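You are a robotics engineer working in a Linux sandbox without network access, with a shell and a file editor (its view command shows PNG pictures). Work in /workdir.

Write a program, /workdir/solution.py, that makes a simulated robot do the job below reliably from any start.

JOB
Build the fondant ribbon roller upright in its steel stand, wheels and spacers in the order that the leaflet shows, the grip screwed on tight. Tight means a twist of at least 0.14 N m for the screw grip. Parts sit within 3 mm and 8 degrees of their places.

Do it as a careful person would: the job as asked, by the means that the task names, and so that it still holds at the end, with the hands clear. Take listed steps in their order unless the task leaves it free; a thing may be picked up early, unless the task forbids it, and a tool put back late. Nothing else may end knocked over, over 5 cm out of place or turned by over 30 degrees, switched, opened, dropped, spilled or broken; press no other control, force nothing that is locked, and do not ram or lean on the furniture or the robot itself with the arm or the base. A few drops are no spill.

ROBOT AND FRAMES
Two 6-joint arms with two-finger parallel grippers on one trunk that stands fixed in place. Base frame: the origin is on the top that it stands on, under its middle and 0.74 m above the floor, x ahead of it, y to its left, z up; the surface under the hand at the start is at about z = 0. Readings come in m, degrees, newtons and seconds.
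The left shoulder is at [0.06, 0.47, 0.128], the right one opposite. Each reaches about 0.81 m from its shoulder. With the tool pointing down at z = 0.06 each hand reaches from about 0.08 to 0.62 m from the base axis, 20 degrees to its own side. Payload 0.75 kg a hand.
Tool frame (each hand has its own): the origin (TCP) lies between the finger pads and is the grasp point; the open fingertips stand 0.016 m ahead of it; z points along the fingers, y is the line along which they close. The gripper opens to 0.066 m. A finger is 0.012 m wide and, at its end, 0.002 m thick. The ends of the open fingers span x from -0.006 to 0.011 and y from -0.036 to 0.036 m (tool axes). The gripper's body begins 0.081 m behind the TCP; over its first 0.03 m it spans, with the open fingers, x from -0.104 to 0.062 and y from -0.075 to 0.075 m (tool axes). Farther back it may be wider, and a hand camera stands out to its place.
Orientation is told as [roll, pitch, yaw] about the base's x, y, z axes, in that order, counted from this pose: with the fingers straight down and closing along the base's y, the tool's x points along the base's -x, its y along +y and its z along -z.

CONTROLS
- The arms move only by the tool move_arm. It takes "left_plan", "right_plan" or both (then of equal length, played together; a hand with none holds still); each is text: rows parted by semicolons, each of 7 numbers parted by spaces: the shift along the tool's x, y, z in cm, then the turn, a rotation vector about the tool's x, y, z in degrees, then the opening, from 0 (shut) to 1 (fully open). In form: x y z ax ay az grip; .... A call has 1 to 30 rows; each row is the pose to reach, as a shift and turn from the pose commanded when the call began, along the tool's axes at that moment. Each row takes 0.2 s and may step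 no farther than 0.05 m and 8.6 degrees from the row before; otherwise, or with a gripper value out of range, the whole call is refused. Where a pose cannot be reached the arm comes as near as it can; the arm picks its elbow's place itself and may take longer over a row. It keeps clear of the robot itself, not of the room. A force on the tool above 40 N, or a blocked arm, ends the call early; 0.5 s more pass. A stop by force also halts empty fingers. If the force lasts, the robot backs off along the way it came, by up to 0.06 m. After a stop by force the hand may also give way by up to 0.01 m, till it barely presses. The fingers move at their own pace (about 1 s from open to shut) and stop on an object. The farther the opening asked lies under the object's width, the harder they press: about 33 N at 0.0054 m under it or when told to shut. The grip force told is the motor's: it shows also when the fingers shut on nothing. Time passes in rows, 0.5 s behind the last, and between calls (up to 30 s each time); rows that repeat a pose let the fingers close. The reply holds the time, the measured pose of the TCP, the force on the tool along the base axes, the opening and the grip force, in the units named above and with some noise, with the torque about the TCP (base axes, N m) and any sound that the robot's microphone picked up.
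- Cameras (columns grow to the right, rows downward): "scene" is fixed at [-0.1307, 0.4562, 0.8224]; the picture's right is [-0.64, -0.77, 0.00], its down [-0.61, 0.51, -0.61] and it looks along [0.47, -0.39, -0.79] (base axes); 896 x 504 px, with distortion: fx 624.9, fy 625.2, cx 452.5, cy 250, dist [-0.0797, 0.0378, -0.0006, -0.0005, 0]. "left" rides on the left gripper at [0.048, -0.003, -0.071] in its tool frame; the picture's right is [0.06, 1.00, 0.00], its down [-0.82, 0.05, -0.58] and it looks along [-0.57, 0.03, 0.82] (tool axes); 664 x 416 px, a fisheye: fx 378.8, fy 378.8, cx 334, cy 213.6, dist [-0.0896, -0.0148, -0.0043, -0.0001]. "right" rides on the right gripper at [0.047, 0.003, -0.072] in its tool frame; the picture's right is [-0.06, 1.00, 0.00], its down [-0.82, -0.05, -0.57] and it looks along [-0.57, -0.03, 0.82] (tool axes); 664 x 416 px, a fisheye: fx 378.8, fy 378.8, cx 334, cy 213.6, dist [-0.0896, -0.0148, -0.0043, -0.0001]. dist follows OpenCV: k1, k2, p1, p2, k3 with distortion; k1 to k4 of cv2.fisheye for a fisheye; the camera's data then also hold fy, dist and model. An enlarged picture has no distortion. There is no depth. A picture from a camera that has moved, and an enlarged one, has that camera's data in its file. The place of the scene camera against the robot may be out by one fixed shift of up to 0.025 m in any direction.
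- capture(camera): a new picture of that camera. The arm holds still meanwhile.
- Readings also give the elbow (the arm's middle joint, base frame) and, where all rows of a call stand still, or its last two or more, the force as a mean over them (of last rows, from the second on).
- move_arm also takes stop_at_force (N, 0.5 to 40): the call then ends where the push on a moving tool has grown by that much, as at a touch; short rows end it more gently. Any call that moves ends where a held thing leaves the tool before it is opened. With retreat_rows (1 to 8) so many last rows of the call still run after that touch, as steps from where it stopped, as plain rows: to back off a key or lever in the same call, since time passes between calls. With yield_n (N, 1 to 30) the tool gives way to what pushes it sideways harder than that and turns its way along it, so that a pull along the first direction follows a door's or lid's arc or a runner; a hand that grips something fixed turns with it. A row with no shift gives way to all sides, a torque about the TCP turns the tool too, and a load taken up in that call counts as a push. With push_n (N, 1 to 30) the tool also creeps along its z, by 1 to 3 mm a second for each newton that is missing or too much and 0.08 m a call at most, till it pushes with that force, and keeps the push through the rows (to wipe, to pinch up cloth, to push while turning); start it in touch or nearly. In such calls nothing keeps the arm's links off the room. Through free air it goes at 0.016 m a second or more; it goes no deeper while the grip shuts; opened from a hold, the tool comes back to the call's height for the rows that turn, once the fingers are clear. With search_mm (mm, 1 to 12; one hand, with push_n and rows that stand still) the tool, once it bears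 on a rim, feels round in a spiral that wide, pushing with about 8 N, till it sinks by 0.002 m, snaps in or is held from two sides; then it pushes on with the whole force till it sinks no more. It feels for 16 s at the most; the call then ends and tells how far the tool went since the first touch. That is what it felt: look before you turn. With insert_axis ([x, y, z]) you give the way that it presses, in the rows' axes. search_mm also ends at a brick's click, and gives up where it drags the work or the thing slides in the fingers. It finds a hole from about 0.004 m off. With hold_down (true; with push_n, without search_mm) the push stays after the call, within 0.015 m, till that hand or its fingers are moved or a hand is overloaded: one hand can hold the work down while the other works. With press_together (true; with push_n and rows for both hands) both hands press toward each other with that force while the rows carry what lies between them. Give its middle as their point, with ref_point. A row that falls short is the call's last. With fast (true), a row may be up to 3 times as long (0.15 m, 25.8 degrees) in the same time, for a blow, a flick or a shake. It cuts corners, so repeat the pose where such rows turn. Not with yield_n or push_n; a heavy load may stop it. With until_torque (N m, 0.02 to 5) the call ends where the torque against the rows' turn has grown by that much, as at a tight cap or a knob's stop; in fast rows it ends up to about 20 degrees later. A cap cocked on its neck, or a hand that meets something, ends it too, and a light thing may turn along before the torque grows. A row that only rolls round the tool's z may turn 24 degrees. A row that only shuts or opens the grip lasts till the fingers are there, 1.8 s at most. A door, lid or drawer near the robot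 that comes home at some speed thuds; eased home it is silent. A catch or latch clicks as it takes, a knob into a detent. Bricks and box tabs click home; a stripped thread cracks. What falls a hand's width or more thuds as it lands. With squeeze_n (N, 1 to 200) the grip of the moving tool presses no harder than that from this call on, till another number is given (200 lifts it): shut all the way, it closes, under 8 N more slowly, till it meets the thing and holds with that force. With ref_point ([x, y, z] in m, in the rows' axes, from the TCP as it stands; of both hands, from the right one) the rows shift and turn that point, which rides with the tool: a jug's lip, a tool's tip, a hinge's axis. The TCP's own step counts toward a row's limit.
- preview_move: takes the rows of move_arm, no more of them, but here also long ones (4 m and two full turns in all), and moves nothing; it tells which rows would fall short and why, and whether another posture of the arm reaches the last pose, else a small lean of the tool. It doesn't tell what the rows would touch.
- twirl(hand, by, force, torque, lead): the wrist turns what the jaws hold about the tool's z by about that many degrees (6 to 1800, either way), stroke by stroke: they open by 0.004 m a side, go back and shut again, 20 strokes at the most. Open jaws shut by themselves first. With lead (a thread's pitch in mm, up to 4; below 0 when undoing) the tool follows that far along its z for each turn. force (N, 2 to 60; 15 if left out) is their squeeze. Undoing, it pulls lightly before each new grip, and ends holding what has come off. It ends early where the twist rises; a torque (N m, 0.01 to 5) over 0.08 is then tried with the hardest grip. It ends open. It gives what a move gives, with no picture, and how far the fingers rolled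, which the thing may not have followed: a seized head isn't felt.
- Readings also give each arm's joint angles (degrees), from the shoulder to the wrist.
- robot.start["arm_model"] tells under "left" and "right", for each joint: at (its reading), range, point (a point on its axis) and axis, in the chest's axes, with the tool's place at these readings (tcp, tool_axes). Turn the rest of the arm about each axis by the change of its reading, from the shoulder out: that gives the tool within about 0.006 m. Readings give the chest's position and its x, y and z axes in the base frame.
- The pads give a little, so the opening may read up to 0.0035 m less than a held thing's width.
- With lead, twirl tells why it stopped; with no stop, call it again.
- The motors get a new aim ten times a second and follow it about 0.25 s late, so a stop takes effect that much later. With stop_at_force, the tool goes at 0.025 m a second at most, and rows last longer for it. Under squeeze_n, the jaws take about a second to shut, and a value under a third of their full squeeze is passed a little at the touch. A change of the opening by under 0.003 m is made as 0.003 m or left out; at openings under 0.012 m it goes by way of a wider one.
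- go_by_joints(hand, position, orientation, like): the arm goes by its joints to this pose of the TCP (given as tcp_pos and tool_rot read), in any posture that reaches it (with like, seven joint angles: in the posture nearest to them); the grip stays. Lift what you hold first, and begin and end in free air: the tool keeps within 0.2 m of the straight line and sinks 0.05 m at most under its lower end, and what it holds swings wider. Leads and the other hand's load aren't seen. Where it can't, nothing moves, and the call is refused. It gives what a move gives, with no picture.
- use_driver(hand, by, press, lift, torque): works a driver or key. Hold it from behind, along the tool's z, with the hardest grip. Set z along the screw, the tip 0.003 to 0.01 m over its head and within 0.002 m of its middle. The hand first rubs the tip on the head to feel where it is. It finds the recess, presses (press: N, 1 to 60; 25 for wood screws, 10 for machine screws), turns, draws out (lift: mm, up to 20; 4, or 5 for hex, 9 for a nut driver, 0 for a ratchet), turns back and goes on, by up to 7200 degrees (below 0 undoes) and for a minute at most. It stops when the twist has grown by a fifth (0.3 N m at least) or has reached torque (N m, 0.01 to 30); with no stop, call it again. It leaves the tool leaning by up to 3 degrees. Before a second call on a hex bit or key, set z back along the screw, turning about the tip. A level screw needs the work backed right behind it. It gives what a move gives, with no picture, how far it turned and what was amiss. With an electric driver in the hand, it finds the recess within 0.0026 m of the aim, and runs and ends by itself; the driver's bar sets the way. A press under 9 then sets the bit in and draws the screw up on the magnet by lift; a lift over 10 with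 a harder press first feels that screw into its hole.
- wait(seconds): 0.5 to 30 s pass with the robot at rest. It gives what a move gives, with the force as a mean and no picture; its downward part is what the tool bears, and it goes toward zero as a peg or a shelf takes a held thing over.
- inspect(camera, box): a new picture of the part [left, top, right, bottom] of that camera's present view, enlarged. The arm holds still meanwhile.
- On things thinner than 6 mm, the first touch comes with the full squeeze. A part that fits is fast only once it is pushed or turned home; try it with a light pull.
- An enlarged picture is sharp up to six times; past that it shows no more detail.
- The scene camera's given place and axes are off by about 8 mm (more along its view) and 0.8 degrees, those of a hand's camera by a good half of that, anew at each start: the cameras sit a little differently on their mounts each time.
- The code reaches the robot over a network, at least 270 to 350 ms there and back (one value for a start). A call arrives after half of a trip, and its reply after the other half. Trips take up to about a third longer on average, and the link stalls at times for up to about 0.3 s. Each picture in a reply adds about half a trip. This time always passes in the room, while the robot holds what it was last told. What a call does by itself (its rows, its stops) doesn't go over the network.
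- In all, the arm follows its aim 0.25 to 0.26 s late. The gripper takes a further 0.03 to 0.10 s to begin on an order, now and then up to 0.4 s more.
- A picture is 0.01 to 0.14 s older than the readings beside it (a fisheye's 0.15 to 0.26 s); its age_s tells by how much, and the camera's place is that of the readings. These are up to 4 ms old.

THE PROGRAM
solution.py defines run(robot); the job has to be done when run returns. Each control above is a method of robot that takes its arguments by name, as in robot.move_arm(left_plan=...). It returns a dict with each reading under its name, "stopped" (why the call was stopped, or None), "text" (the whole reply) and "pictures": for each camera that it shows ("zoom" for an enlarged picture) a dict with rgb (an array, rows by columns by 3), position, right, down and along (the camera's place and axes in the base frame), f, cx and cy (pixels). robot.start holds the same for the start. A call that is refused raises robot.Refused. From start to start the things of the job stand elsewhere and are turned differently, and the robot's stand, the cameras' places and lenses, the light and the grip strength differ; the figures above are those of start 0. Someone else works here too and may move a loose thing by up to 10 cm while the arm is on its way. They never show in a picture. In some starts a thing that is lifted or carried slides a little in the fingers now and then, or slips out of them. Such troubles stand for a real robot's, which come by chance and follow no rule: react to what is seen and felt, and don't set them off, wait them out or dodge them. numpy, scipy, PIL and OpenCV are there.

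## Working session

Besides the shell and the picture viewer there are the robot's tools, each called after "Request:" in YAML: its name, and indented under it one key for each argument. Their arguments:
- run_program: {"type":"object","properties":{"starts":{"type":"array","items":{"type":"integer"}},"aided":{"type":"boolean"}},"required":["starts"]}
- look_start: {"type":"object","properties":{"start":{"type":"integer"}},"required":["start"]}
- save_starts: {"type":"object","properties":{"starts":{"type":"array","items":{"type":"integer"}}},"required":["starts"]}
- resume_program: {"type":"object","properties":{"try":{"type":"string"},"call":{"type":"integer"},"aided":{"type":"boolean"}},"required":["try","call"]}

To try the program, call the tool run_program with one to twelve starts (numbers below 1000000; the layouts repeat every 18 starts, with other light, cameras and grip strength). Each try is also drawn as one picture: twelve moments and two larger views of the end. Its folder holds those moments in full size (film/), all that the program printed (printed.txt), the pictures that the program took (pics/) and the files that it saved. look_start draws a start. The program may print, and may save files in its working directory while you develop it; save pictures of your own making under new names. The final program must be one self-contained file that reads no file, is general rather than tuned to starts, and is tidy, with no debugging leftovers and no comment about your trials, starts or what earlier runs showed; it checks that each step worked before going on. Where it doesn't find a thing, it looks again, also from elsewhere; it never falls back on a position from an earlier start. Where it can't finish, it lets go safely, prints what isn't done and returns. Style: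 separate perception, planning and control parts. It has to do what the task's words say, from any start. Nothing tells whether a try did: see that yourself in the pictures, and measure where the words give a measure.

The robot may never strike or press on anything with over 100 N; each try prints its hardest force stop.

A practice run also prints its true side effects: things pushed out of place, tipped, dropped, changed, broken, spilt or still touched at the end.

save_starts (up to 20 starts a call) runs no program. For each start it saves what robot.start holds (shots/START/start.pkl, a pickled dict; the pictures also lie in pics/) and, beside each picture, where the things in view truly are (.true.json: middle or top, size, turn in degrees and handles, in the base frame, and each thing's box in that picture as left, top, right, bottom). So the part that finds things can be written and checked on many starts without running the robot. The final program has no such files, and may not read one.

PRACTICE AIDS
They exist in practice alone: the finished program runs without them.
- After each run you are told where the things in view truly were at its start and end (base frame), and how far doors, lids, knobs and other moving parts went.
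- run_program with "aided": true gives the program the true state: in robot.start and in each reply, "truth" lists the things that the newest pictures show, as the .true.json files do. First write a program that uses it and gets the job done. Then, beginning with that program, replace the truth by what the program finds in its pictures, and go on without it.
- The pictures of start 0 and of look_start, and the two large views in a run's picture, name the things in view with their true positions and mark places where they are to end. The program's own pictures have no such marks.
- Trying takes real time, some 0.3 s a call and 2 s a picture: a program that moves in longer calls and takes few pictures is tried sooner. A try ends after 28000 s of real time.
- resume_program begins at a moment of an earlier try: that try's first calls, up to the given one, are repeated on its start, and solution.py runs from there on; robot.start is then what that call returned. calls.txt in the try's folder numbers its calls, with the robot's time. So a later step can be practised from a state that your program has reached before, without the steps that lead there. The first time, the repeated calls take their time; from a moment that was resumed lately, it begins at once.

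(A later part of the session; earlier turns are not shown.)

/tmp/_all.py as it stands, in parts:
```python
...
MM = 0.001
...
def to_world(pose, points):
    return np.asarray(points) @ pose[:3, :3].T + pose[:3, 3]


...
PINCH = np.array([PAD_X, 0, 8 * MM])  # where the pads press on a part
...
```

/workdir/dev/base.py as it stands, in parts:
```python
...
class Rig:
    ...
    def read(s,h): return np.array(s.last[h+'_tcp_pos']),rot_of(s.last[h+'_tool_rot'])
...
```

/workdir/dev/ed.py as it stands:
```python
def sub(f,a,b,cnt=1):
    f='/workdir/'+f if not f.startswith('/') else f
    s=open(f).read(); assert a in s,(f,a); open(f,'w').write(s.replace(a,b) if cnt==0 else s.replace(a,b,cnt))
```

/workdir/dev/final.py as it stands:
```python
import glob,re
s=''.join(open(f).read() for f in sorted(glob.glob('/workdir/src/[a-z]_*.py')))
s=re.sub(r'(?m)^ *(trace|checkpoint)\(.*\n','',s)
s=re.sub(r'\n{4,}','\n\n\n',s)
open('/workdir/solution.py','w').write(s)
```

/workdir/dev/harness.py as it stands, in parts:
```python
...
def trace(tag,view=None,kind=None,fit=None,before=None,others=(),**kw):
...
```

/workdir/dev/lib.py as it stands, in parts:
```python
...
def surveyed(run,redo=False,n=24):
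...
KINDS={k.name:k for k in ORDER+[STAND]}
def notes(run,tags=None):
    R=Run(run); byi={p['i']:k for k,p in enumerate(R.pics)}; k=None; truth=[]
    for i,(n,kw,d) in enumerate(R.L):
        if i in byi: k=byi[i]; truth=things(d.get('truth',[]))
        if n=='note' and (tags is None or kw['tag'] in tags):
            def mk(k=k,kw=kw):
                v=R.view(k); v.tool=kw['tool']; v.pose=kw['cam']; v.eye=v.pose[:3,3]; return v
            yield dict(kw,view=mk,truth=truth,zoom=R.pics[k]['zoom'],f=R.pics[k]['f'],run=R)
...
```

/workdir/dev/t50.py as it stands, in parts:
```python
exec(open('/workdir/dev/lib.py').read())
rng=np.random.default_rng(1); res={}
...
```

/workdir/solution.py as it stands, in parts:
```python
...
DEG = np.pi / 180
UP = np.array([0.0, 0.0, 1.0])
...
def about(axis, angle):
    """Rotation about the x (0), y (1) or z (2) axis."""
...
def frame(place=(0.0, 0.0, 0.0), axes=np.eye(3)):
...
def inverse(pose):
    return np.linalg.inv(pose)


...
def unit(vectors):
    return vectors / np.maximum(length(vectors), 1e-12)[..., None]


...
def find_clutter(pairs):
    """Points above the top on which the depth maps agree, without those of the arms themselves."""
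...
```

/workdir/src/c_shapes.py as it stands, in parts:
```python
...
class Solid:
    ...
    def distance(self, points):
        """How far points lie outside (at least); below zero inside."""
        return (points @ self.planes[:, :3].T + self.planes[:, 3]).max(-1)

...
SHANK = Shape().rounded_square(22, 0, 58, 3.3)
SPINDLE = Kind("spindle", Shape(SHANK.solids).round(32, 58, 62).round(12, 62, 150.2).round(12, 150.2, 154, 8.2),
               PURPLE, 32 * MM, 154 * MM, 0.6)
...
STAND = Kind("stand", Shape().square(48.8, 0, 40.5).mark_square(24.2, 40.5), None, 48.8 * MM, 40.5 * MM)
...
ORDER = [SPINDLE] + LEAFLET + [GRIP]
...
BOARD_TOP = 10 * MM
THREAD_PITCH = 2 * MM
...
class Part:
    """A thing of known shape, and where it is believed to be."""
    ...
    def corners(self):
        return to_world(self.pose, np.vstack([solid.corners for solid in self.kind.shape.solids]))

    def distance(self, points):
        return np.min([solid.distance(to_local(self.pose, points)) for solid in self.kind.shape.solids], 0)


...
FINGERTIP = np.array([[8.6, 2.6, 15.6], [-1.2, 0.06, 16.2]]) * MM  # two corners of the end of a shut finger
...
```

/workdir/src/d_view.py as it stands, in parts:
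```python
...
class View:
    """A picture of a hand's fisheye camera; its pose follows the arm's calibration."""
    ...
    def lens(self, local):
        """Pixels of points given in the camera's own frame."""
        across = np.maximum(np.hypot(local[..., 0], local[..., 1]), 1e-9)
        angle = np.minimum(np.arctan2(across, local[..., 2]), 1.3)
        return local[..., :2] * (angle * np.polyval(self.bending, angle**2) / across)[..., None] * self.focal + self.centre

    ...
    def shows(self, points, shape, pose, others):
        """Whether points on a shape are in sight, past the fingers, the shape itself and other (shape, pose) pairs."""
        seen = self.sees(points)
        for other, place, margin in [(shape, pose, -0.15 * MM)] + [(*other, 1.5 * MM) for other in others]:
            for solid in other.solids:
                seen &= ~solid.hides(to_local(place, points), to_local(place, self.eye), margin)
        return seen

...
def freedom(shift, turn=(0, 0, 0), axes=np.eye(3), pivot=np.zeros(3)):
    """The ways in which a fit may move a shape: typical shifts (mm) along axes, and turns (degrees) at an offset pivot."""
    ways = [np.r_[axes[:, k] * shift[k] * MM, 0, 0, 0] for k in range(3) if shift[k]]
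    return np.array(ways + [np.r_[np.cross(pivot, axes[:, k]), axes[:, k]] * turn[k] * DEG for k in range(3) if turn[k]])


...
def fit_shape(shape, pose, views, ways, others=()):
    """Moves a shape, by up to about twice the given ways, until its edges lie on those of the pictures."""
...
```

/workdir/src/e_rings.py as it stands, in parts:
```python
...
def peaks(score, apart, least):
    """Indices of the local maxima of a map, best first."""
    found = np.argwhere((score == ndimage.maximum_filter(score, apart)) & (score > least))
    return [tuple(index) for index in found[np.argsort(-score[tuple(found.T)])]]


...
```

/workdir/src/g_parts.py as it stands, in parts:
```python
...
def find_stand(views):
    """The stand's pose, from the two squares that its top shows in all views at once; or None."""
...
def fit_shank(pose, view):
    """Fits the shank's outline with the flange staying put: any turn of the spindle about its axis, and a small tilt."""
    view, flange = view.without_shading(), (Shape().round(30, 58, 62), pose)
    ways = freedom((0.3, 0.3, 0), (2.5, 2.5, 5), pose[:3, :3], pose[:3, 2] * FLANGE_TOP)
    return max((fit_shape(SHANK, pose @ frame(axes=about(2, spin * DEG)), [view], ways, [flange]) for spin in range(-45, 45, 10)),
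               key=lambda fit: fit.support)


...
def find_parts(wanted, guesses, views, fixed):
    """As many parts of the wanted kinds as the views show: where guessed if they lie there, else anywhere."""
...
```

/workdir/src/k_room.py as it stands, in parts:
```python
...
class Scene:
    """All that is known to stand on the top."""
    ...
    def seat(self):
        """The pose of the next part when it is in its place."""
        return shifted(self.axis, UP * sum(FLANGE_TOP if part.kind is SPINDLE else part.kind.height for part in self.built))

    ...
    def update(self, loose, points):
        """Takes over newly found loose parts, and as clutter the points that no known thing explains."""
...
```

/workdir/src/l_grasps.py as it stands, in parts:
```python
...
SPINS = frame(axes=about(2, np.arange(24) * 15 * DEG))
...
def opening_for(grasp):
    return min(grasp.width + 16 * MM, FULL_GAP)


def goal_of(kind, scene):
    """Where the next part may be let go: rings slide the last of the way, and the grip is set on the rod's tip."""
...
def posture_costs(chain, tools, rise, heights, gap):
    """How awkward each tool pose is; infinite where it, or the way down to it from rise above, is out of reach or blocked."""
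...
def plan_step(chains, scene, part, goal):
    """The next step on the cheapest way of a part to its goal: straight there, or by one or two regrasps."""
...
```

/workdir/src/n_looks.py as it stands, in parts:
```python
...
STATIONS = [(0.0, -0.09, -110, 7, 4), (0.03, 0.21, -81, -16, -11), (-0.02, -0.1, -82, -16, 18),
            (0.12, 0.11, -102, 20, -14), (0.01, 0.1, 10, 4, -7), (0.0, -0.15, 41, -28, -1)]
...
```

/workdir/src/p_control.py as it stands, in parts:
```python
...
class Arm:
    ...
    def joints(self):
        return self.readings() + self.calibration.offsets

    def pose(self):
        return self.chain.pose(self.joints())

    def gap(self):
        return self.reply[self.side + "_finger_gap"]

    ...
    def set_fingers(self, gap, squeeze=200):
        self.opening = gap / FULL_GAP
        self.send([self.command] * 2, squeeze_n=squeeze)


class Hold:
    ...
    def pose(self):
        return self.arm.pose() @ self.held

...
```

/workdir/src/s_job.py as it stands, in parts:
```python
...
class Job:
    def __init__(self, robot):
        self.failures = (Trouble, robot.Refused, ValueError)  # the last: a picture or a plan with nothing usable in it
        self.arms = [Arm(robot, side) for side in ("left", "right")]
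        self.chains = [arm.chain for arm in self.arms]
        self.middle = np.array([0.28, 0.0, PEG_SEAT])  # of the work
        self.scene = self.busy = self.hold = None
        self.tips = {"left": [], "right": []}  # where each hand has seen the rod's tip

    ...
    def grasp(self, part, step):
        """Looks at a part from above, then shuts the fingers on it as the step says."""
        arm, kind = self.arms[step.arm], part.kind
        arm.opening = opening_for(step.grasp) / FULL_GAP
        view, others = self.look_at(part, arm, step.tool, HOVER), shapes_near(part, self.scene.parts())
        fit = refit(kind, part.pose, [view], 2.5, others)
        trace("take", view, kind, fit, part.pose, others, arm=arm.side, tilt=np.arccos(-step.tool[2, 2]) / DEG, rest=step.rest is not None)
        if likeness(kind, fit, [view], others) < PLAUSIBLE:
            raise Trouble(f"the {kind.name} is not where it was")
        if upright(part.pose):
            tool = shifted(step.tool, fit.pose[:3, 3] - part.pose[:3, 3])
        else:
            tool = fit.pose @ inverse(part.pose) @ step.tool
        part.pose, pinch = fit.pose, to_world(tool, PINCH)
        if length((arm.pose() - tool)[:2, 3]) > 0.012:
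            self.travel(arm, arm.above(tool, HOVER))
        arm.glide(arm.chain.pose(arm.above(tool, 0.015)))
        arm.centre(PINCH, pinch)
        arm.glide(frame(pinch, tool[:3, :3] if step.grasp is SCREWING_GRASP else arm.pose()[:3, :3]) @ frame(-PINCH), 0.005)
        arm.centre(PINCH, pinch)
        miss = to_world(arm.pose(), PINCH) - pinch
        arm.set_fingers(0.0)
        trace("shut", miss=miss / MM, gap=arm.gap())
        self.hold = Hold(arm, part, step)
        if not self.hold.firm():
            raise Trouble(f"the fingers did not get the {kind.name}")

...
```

View /tmp/o.png

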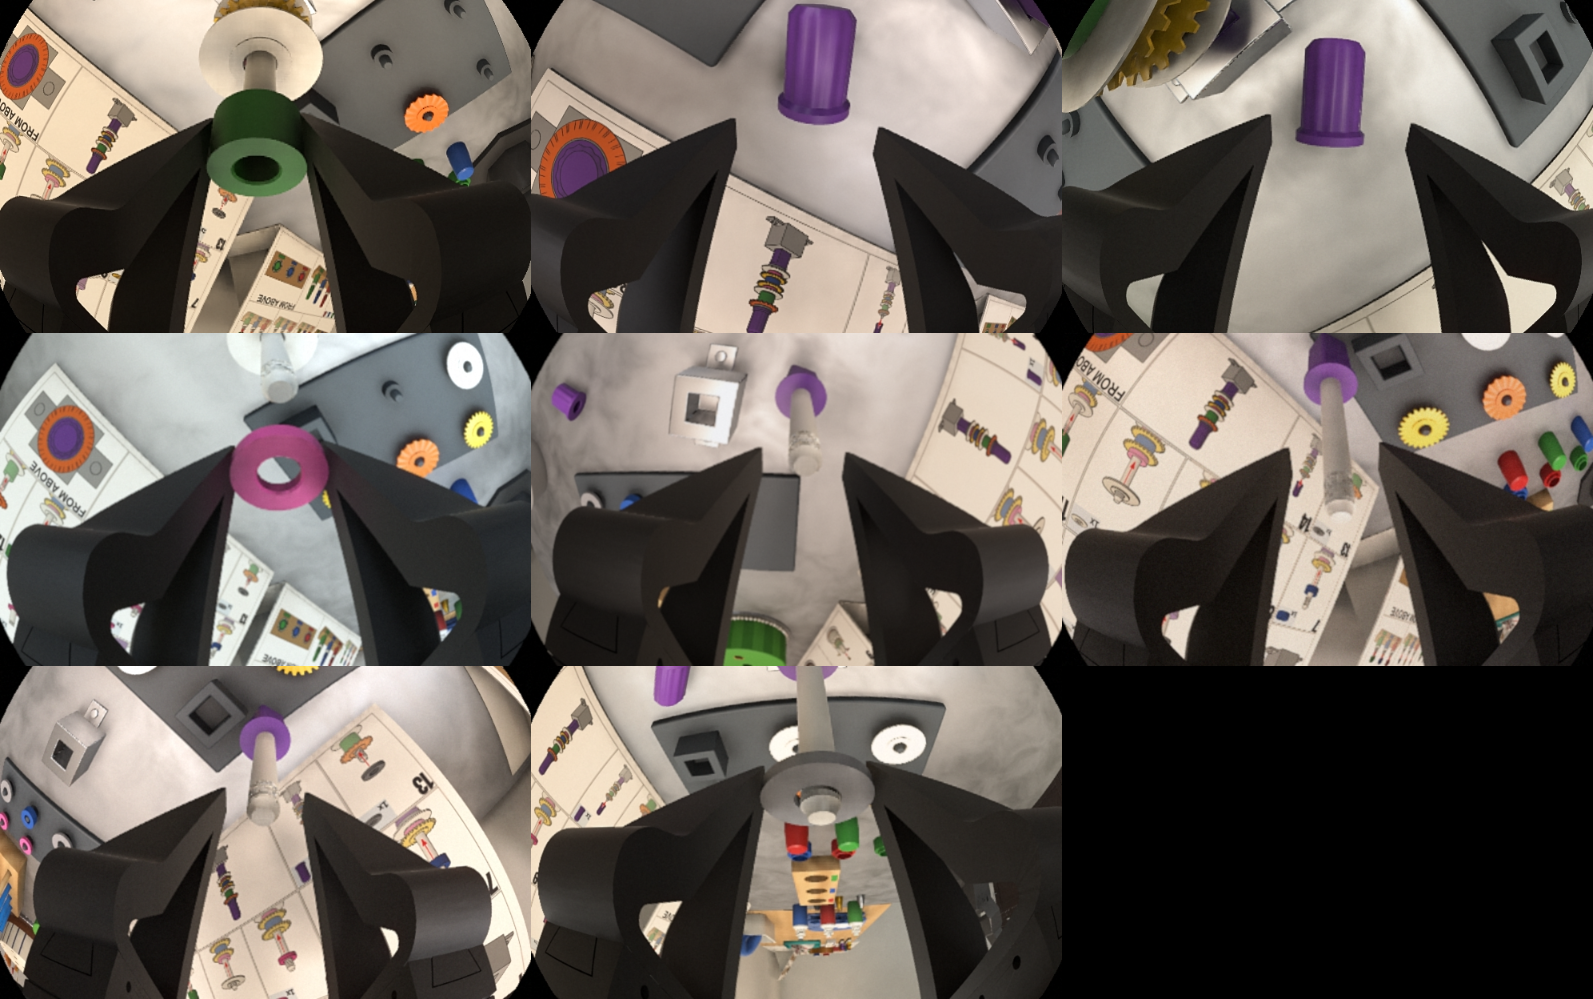

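```bash
cd /workdir; python - <<'EOF'
import sys; sys.path.insert(0,'/workdir/dev')
from ed import sub
J='src/s_job.py'
sub(J,'        miss = to_world(arm.pose(), PINCH) - pinch\n        arm.set_fingers(0.0)\n        trace("shut", miss=miss / MM, gap=arm.gap())\n','        arm.set_fingers(0.0)\n        trace("shut", miss=(to_world(arm.pose(), PINCH) - pinch) / MM, gap=arm.gap())\n')
EOF
python dev/final.py; awk 'length>126 {print FILENAME": "length": "$0}' src/[a-z]_*.py | grep -v "trace("
```

```text
src/c_shapes.py: 127:     outline = [(x, y, z) for xs, ys, z in [((-1.2, 8.7), (0, 2.7), 16.2), ((-25, 26), (6, 29), -48), ((-20, 20), (6, 30), -81)]
src/c_shapes.py: 134:     ends = np.array([FINGERTIP[0] / MM, (14.2, 14.3, -12), (8, 0.12, 16.25), FINGERTIP[1] / MM, FINGERTIP[1] / MM, (-11.3, 2.8, -12)])
src/d_view.py: 128:         offsets = steps + (steps[1] - steps[0]) * peak * (before - after) / np.minimum(2 * (before + after - 2 * change), -1e-9)
src/d_view.py: 134:         return np.concatenate([near[np.arange(len(near)), np.clip(index, 0, self.STEPS - 1).astype(int)].sum(1) for index in indices])
src/d_view.py: 128:     areas = np.array([np.maximum(np.sum(normals * unit(view.eye - points), 1), 0) * view.shows(points, kind.shape, pose, others)
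src/e_rings.py: 137:         low, high = (np.rint((np.clip(view.eye[:2] + reach, *WORK_AREA) - WORK_AREA[0]) / MM).astype(int) for reach in (-radius, radius))
src/f_calib.py: 130:             misses = [view.lens(to_local(view.calibration.true_mount, corners)) - tips for view, tips in self.fingertips.values()]
src/f_calib.py: 129:                 misses.append(view.lens(np.einsum("ni,nij->nj", places[marks] - cameras[:, :3, 3], cameras[:, :3, :3])) - pixels)
src/f_calib.py: 131:         start = np.concatenate([c.errors / c.SPREAD for c in self.calibrations] + [mark.place[:2] / MM for mark in self.landmarks])
src/g_parts.py: 131:     fits = [fit_shape(STAND.shape, frame(grid[index] * [1, 1, 0], about(2, yaws[index])), views, freedom((1.5, 1.5, 0), (0, 0, 2)))
src/g_parts.py: 130:     return max((fit_shape(SHANK, pose @ frame(axes=about(2, spin * DEG)), [view], ways, [flange]) for spin in range(-45, 45, 10)),
src/g_parts.py: 130:          **{kind: [(90 * DEG, 14 * MM), (90 * DEG, 14 * MM + BOARD_TOP)] for kind in (NARROW_SPACER, MEDIUM_SPACER, WIDE_SPACER)}}
src/g_parts.py: 129:         for index in [index for index in peaks(votes, 13, 0.3) if not any(part.distance(grid[index]) < 0 for part in known)][:5]:
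src/g_parts.py: 127:     tilts = [(0, 0)] + [(tilt, yaw) for tilt, count in ((16, 6), (32, 10), (48, 14)) for yaw in np.arange(count) * 360 / count]
src/g_parts.py: 127:             and length(other.pose[:2, 3] - part.pose[:2, 3]) < 0.12 and other.corners()[:, 2].max() > part.pose[2, 3] + 3 * MM]
src/k_room.py: 128:         self.pegs = [peg for peg in self.pegs if all(part.distance(peg.pose[:3, 3] + UP * PEG_SEAT) > 5 * MM for part in loose)]
src/k_room.py: 128:             apart = (distance > smear) | (points[:, 2] > part.corners()[:, 2].max() + 8 * MM) | (points[:, 2] < 1.5 * BOARD_TOP)
src/l_grasps.py: 136: Grasp = namedtuple("Grasp", "pose width cost final", defaults=[False])  # pose: the tool in the part's frame; final: fit for mounting it
src/l_grasps.py: 134: Goal = namedtuple("Goal", "poses entry drops")  # where a part may be let go, the height it comes down from, and how far it then falls
src/l_grasps.py: 127:         entry, drops = tip + 0.012, np.unique(np.minimum(np.array([3, 7, 11, 15, 20, 26, 33]) * MM, tip - 6 * MM - seat[2, 3]))
src/l_grasps.py: 130:         spare = np.minimum(np.minimum(above - chain.LOW, chain.HIGH - above), np.minimum(joints - chain.LOW, chain.HIGH - joints))
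src/l_grasps.py: 132:     table = [[posture_costs(chain, (spun @ grasp.pose).reshape(-1, 4, 4), rise, heights, opening_for(grasp)).reshape(spun.shape[:2])
src/m_paths.py: 132:     return chain.joints(axis @ frame(np.outer(-angles / (2 * np.pi) * THREAD_PITCH, UP), about(2, -angles)) @ inverse(axis) @ start)
src/m_paths.py: 128:     """Joint angles for the tool higher up; out of reach, it leans, then comes nearer to the shoulder. None if nothing helps."""
src/n_looks.py: 127: FURTHER_LOOKS = [[(x, y, yaw) for y in ys for x in (0.42, 0.2, 0.0)] for yaw in (-45, 30) for ys in ((0.3, 0.1), (-0.1, -0.3))]
src/p_control.py: 127:         low, high = np.clip([pixels.min(0) - 15, pixels.max(0) + 15], 0, self.first_view.rgb.shape[1::-1]).astype(int).tolist()
src/p_control.py: 131:         """Screws on in small steps until the wrist feels this twist, but not far, as the pads may slip; returns the twist felt."""
src/s_job.py: 135:         for stops in ([(left, STATIONS[0]), (right, STATIONS[0])], *([(arm, each) for each in STATIONS[1:]] for arm in (right, left))):
src/s_job.py: 127:         """Brings the held part near a pose, so that the camera sees points beyond it; checks the part and returns the view."""
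src/s_job.py: 134:         """After a setback: a part that sits well in the hand gets two more tries; else it is put down, and all is looked at again."""
```

```bash
cd /workdir; cp -r src src_015; cat > /tmp/e6.py <<'EOF'
import sys; sys.path.insert(0,'/workdir/dev')
from ed import sub
sub('src/c_shapes.py','''    outline = [(x, y, z) for xs, ys, z in [((-1.2, 8.7), (0, 2.7), 16.2), ((-25, 26), (6, 29), -48), ((-20, 20), (6, 30), -81)]
               for x in xs for y in ys]''','''    sections = [((-1.2, 8.7), (0, 2.7), 16.2), ((-25, 26), (6, 29), -48), ((-20, 20), (6, 30), -81)]
    outline = [(x, y, z) for xs, ys, z in sections for x in xs for y in ys]''')
sub('src/c_shapes.py','''    ends = np.array([FINGERTIP[0] / MM, (14.2, 14.3, -12), (8, 0.12, 16.25), FINGERTIP[1] / MM, FINGERTIP[1] / MM, (-11.3, 2.8, -12)])''',
'''    near, far = FINGERTIP / MM
    ends = np.array([near, (14.2, 14.3, -12), (8, 0.12, 16.25), far, far, (-11.3, 2.8, -12)])''')
sub('src/d_view.py','''        offsets = steps + (steps[1] - steps[0]) * peak * (before - after) / np.minimum(2 * (before + after - 2 * change), -1e-9)''',
'''        curvature = np.minimum(2 * (before + after - 2 * change), -1e-9)
        offsets = steps + (steps[1] - steps[0]) * peak * (before - after) / curvature''')
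sub('src/d_view.py','''        return np.concatenate([near[np.arange(len(near)), np.clip(index, 0, self.STEPS - 1).astype(int)].sum(1) for index in indices])''',
'''        return np.concatenate([near[np.arange(len(near)), np.clip(index, 0, self.STEPS - 1).astype(int)].sum(1)
                               for index in indices])''')
sub('src/d_view.py','''    areas = np.array([np.maximum(np.sum(normals * unit(view.eye - points), 1), 0) * view.shows(points, kind.shape, pose, others)
                      for view in views])''','''    areas = np.array([np.maximum(np.sum(normals * unit(view.eye - points), 1), 0)
                      * view.shows(points, kind.shape, pose, others) for view in views])''')
sub('src/e_rings.py','''.astype(int) for reach in (-radius, radius))''','''.astype(int)
                     for reach in (-radius, radius))''')
sub('src/f_calib.py','''corners)) - tips for view, tips in''','''corners)) - tips
                      for view, tips in''')
sub('src/f_calib.py','''                misses.append(view.lens(np.einsum("ni,nij->nj", places[marks] - cameras[:, :3, 3], cameras[:, :3, :3])) - pixels)''',
'''                local = np.einsum("ni,nij->nj", places[marks] - cameras[:, :3, 3], cameras[:, :3, :3])
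                misses.append(view.lens(local) - pixels)''')
sub('src/f_calib.py','''        start = np.concatenate([c.errors / c.SPREAD for c in self.calibrations] + [mark''','''        start = np.concatenate([each.errors / each.SPREAD for each in self.calibrations]
                               + [mark''')
G='src/g_parts.py'
sub(G,'''    fits = [fit_shape(STAND.shape, frame(grid[index] * [1, 1, 0], about(2, yaws[index])), views, freedom((1.5, 1.5, 0), (0, 0, 2)))
            for index in peaks(scores, 31, 0.03)[:3]]''','''    poses = [frame(grid[index] * [1, 1, 0], about(2, yaws[index])) for index in peaks(scores, 31, 0.03)[:3]]
    fits = [fit_shape(STAND.shape, pose, views, freedom((1.5, 1.5, 0), (0, 0, 2))) for pose in poses]''')
sub(G,'''    return max((fit_shape(SHANK, pose @ frame(axes=about(2, spin * DEG)), [view], ways, [flange]) for spin in range(-45, 45, 10)),
               key=lambda fit: fit.support)''','''    poses = pose @ frame(axes=about(2, np.arange(-45, 45, 10) * DEG))
    return max((fit_shape(SHANK, each, [view], ways, [flange]) for each in poses), key=lambda fit: fit.support)''')
sub(G,'''14 * MM + BOARD_TOP)] for kind in (NARROW''','''14 * MM + BOARD_TOP)]
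            for kind in (NARROW''')
sub(G,'''        for index in [index for index in peaks(votes, 13, 0.3) if not any(part.distance(grid[index]) < 0 for part in known)][:5]:''',
'''        spots = [index for index in peaks(votes, 13, 0.3) if not any(part.distance(grid[index]) < 0 for part in known)]
        for index in spots[:5]:''')
sub(G,'''(48, 14)) for yaw in''','''(48, 14))
                        for yaw in''')
sub(G,'''< 0.12 and other.corners()''','''< 0.12
            and other.corners()''')
K='src/k_room.py'
sub(K,'''[peg for peg in self.pegs if all(''','''[peg for peg in self.pegs
                     if all(''')
sub(K,'''            apart = (distance > smear) | (points[:, 2] > part.corners()[:, 2].max() + 8 * MM) | (points[:, 2] < 1.5 * BOARD_TOP)''',
'''            top = part.corners()[:, 2].max()
            apart = (distance > smear) | (points[:, 2] > top + 8 * MM) | (points[:, 2] < 1.5 * BOARD_TOP)''')
L='src/l_grasps.py'
sub(L,'''Grasp = namedtuple("Grasp", "pose width cost final", defaults=[False])  # pose: the tool in the part's frame; final: fit for mounting it
Goal = namedtuple("Goal", "poses entry drops")  # where a part may be let go, the height it comes down from, and how far it then falls
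''','''# pose: the tool in the part's frame; final: whether the part can be mounted when held so.
Grasp = namedtuple("Grasp", "pose width cost final", defaults=[False])
# Where a part may be let go, the height that it comes down from, and how far it falls from each pose.
Goal = namedtuple("Goal", "poses entry drops")
''')
sub(L,'''        entry, drops = tip + 0.012, np.unique(np.minimum(np.array([3, 7, 11, 15, 20, 26, 33]) * MM, tip - 6 * MM - seat[2, 3]))''',
'''        highest = tip - 6 * MM - seat[2, 3]
        entry, drops = tip + 0.012, np.unique(np.minimum(np.array([3, 7, 11, 15, 20, 26, 33]) * MM, highest))''')
sub(L,'''        spare = np.minimum(np.minimum(above - chain.LOW, chain.HIGH - above), np.minimum(joints - chain.LOW, chain.HIGH - joints))''',
'''        spare = np.min([above - chain.LOW, chain.HIGH - above, joints - chain.LOW, chain.HIGH - joints], 0)''')
sub(L,'''    table = [[posture_costs(chain, (spun @ grasp.pose).reshape(-1, 4, 4), rise, heights, opening_for(grasp)).reshape(spun.shape[:2])
              for grasp in grasps] for chain in chains]
    return np.moveaxis(np.array(table), 2, 0)''','''    table = [[posture_costs(chain, (spun @ grasp.pose).reshape(-1, 4, 4), rise, heights, opening_for(grasp))
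              for grasp in grasps] for chain in chains]
    return np.moveaxis(np.reshape(table, (len(chains), len(grasps), len(poses), len(SPINS))), 2, 0)''')
M='src/m_paths.py'
sub(M,'''    return chain.joints(axis @ frame(np.outer(-angles / (2 * np.pi) * THREAD_PITCH, UP), about(2, -angles)) @ inverse(axis) @ start)''',
'''    moves = frame(np.outer(-angles / (2 * np.pi) * THREAD_PITCH, UP), about(2, -angles))
    return chain.joints(axis @ moves @ inverse(axis) @ start)''')
sub(M,'"""Joint angles for the tool higher up; out of reach, it leans, then comes nearer to the shoulder. None if nothing helps."""','"""Joint angles for the tool higher up, leaning or nearer to the shoulder where need be; None if out of reach."""')
sub('src/n_looks.py','(0.42, 0.2, 0.0)] for yaw in','(0.42, 0.2, 0.0)]\n                 for yaw in')
P='src/p_control.py'
sub(P,'''        low, high = np.clip([pixels.min(0) - 15, pixels.max(0) + 15], 0, self.first_view.rgb.shape[1::-1]).astype(int).tolist()
        return View(self.robot.inspect(camera=self.side, box=low + high)["pictures"]["zoom"], self.calibration, self.gap())''',
'''        box = np.clip([pixels.min(0) - 15, pixels.max(0) + 15], 0, self.first_view.rgb.shape[1::-1])
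        reply = self.robot.inspect(camera=self.side, box=box.astype(int).ravel().tolist())
        return View(reply["pictures"]["zoom"], self.calibration, self.gap())''')
sub(P,'"""Screws on in small steps until the wrist feels this twist, but not far, as the pads may slip; returns the twist felt."""','"""Screws on in small steps, not so far that the pads slip off, up to this twist; returns the twist felt."""')
J='src/s_job.py'
sub(J,'''        for stops in ([(left, STATIONS[0]), (right, STATIONS[0])], *([(arm, each) for each in STATIONS[1:]] for arm in (right, left))):
''','''        rounds = [[(left, STATIONS[0]), (right, STATIONS[0])]]
        rounds += [[(arm, station) for station in STATIONS[1:]] for arm in (right, left)]
        for stops in rounds:
''')
sub(J,'"""Brings the held part near a pose, so that the camera sees points beyond it; checks the part and returns the view."""','"""Brings the held part near a pose, with points beyond it in sight; checks the part and returns the view."""')
sub(J,'"""After a setback: a part that sits well in the hand gets two more tries; else it is put down, and all is looked at again."""','"""After a setback: a part that sits well in the hand gets two more tries; else all is looked at again."""')
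sub(J,'  # the last: a picture or a plan with nothing usable in it','  # ValueError: a picture with nothing usable in it')
EOF
python /tmp/e6.py; python dev/final.py; python -m py_compile solution.py; python dev/undef.py solution.py | grep -v "unused local"; export OMP_NUM_THREADS=1 OPENBLAS_NUM_THREADS=1; cat > /tmp/t.py <<'EOF'
exec(open('/workdir/dev/lib.py').read())
import os
R=surveyed('015_start72',redo=True); st=find_stand(R.views); P=find_parts(ORDER,[Part(KINDS[n],frame(p)) for n,p in R.rings],R.views,[Part(STAND,st)]); print(len(P),R.res.max(),st[:2,3])
S=Scene(st); S.update(P,find_clutter(list(zip(R.views[::2],R.views[1::2])))); ch=[c.chain for c in R.cal.values()]
p=next(p for p in P if p.kind is SPINDLE); print(plan_step(ch,S,p,goal_of(SPINDLE,S)).arm)
for n in notes('015_start72',['shank']): print(fit_shank(n['before'],n['view']()).support,n['support'])
EOF
python /tmp/t.py; cp solution.py final_v1.py
```

```text
unused globals {'yaw', 'run'}
unused methods []
13 0.0005867542749704676 [0.3  0.07]
0
0.6432400588875026 0.6432400588875026
0.6698859226207726 0.6698859226207726
```

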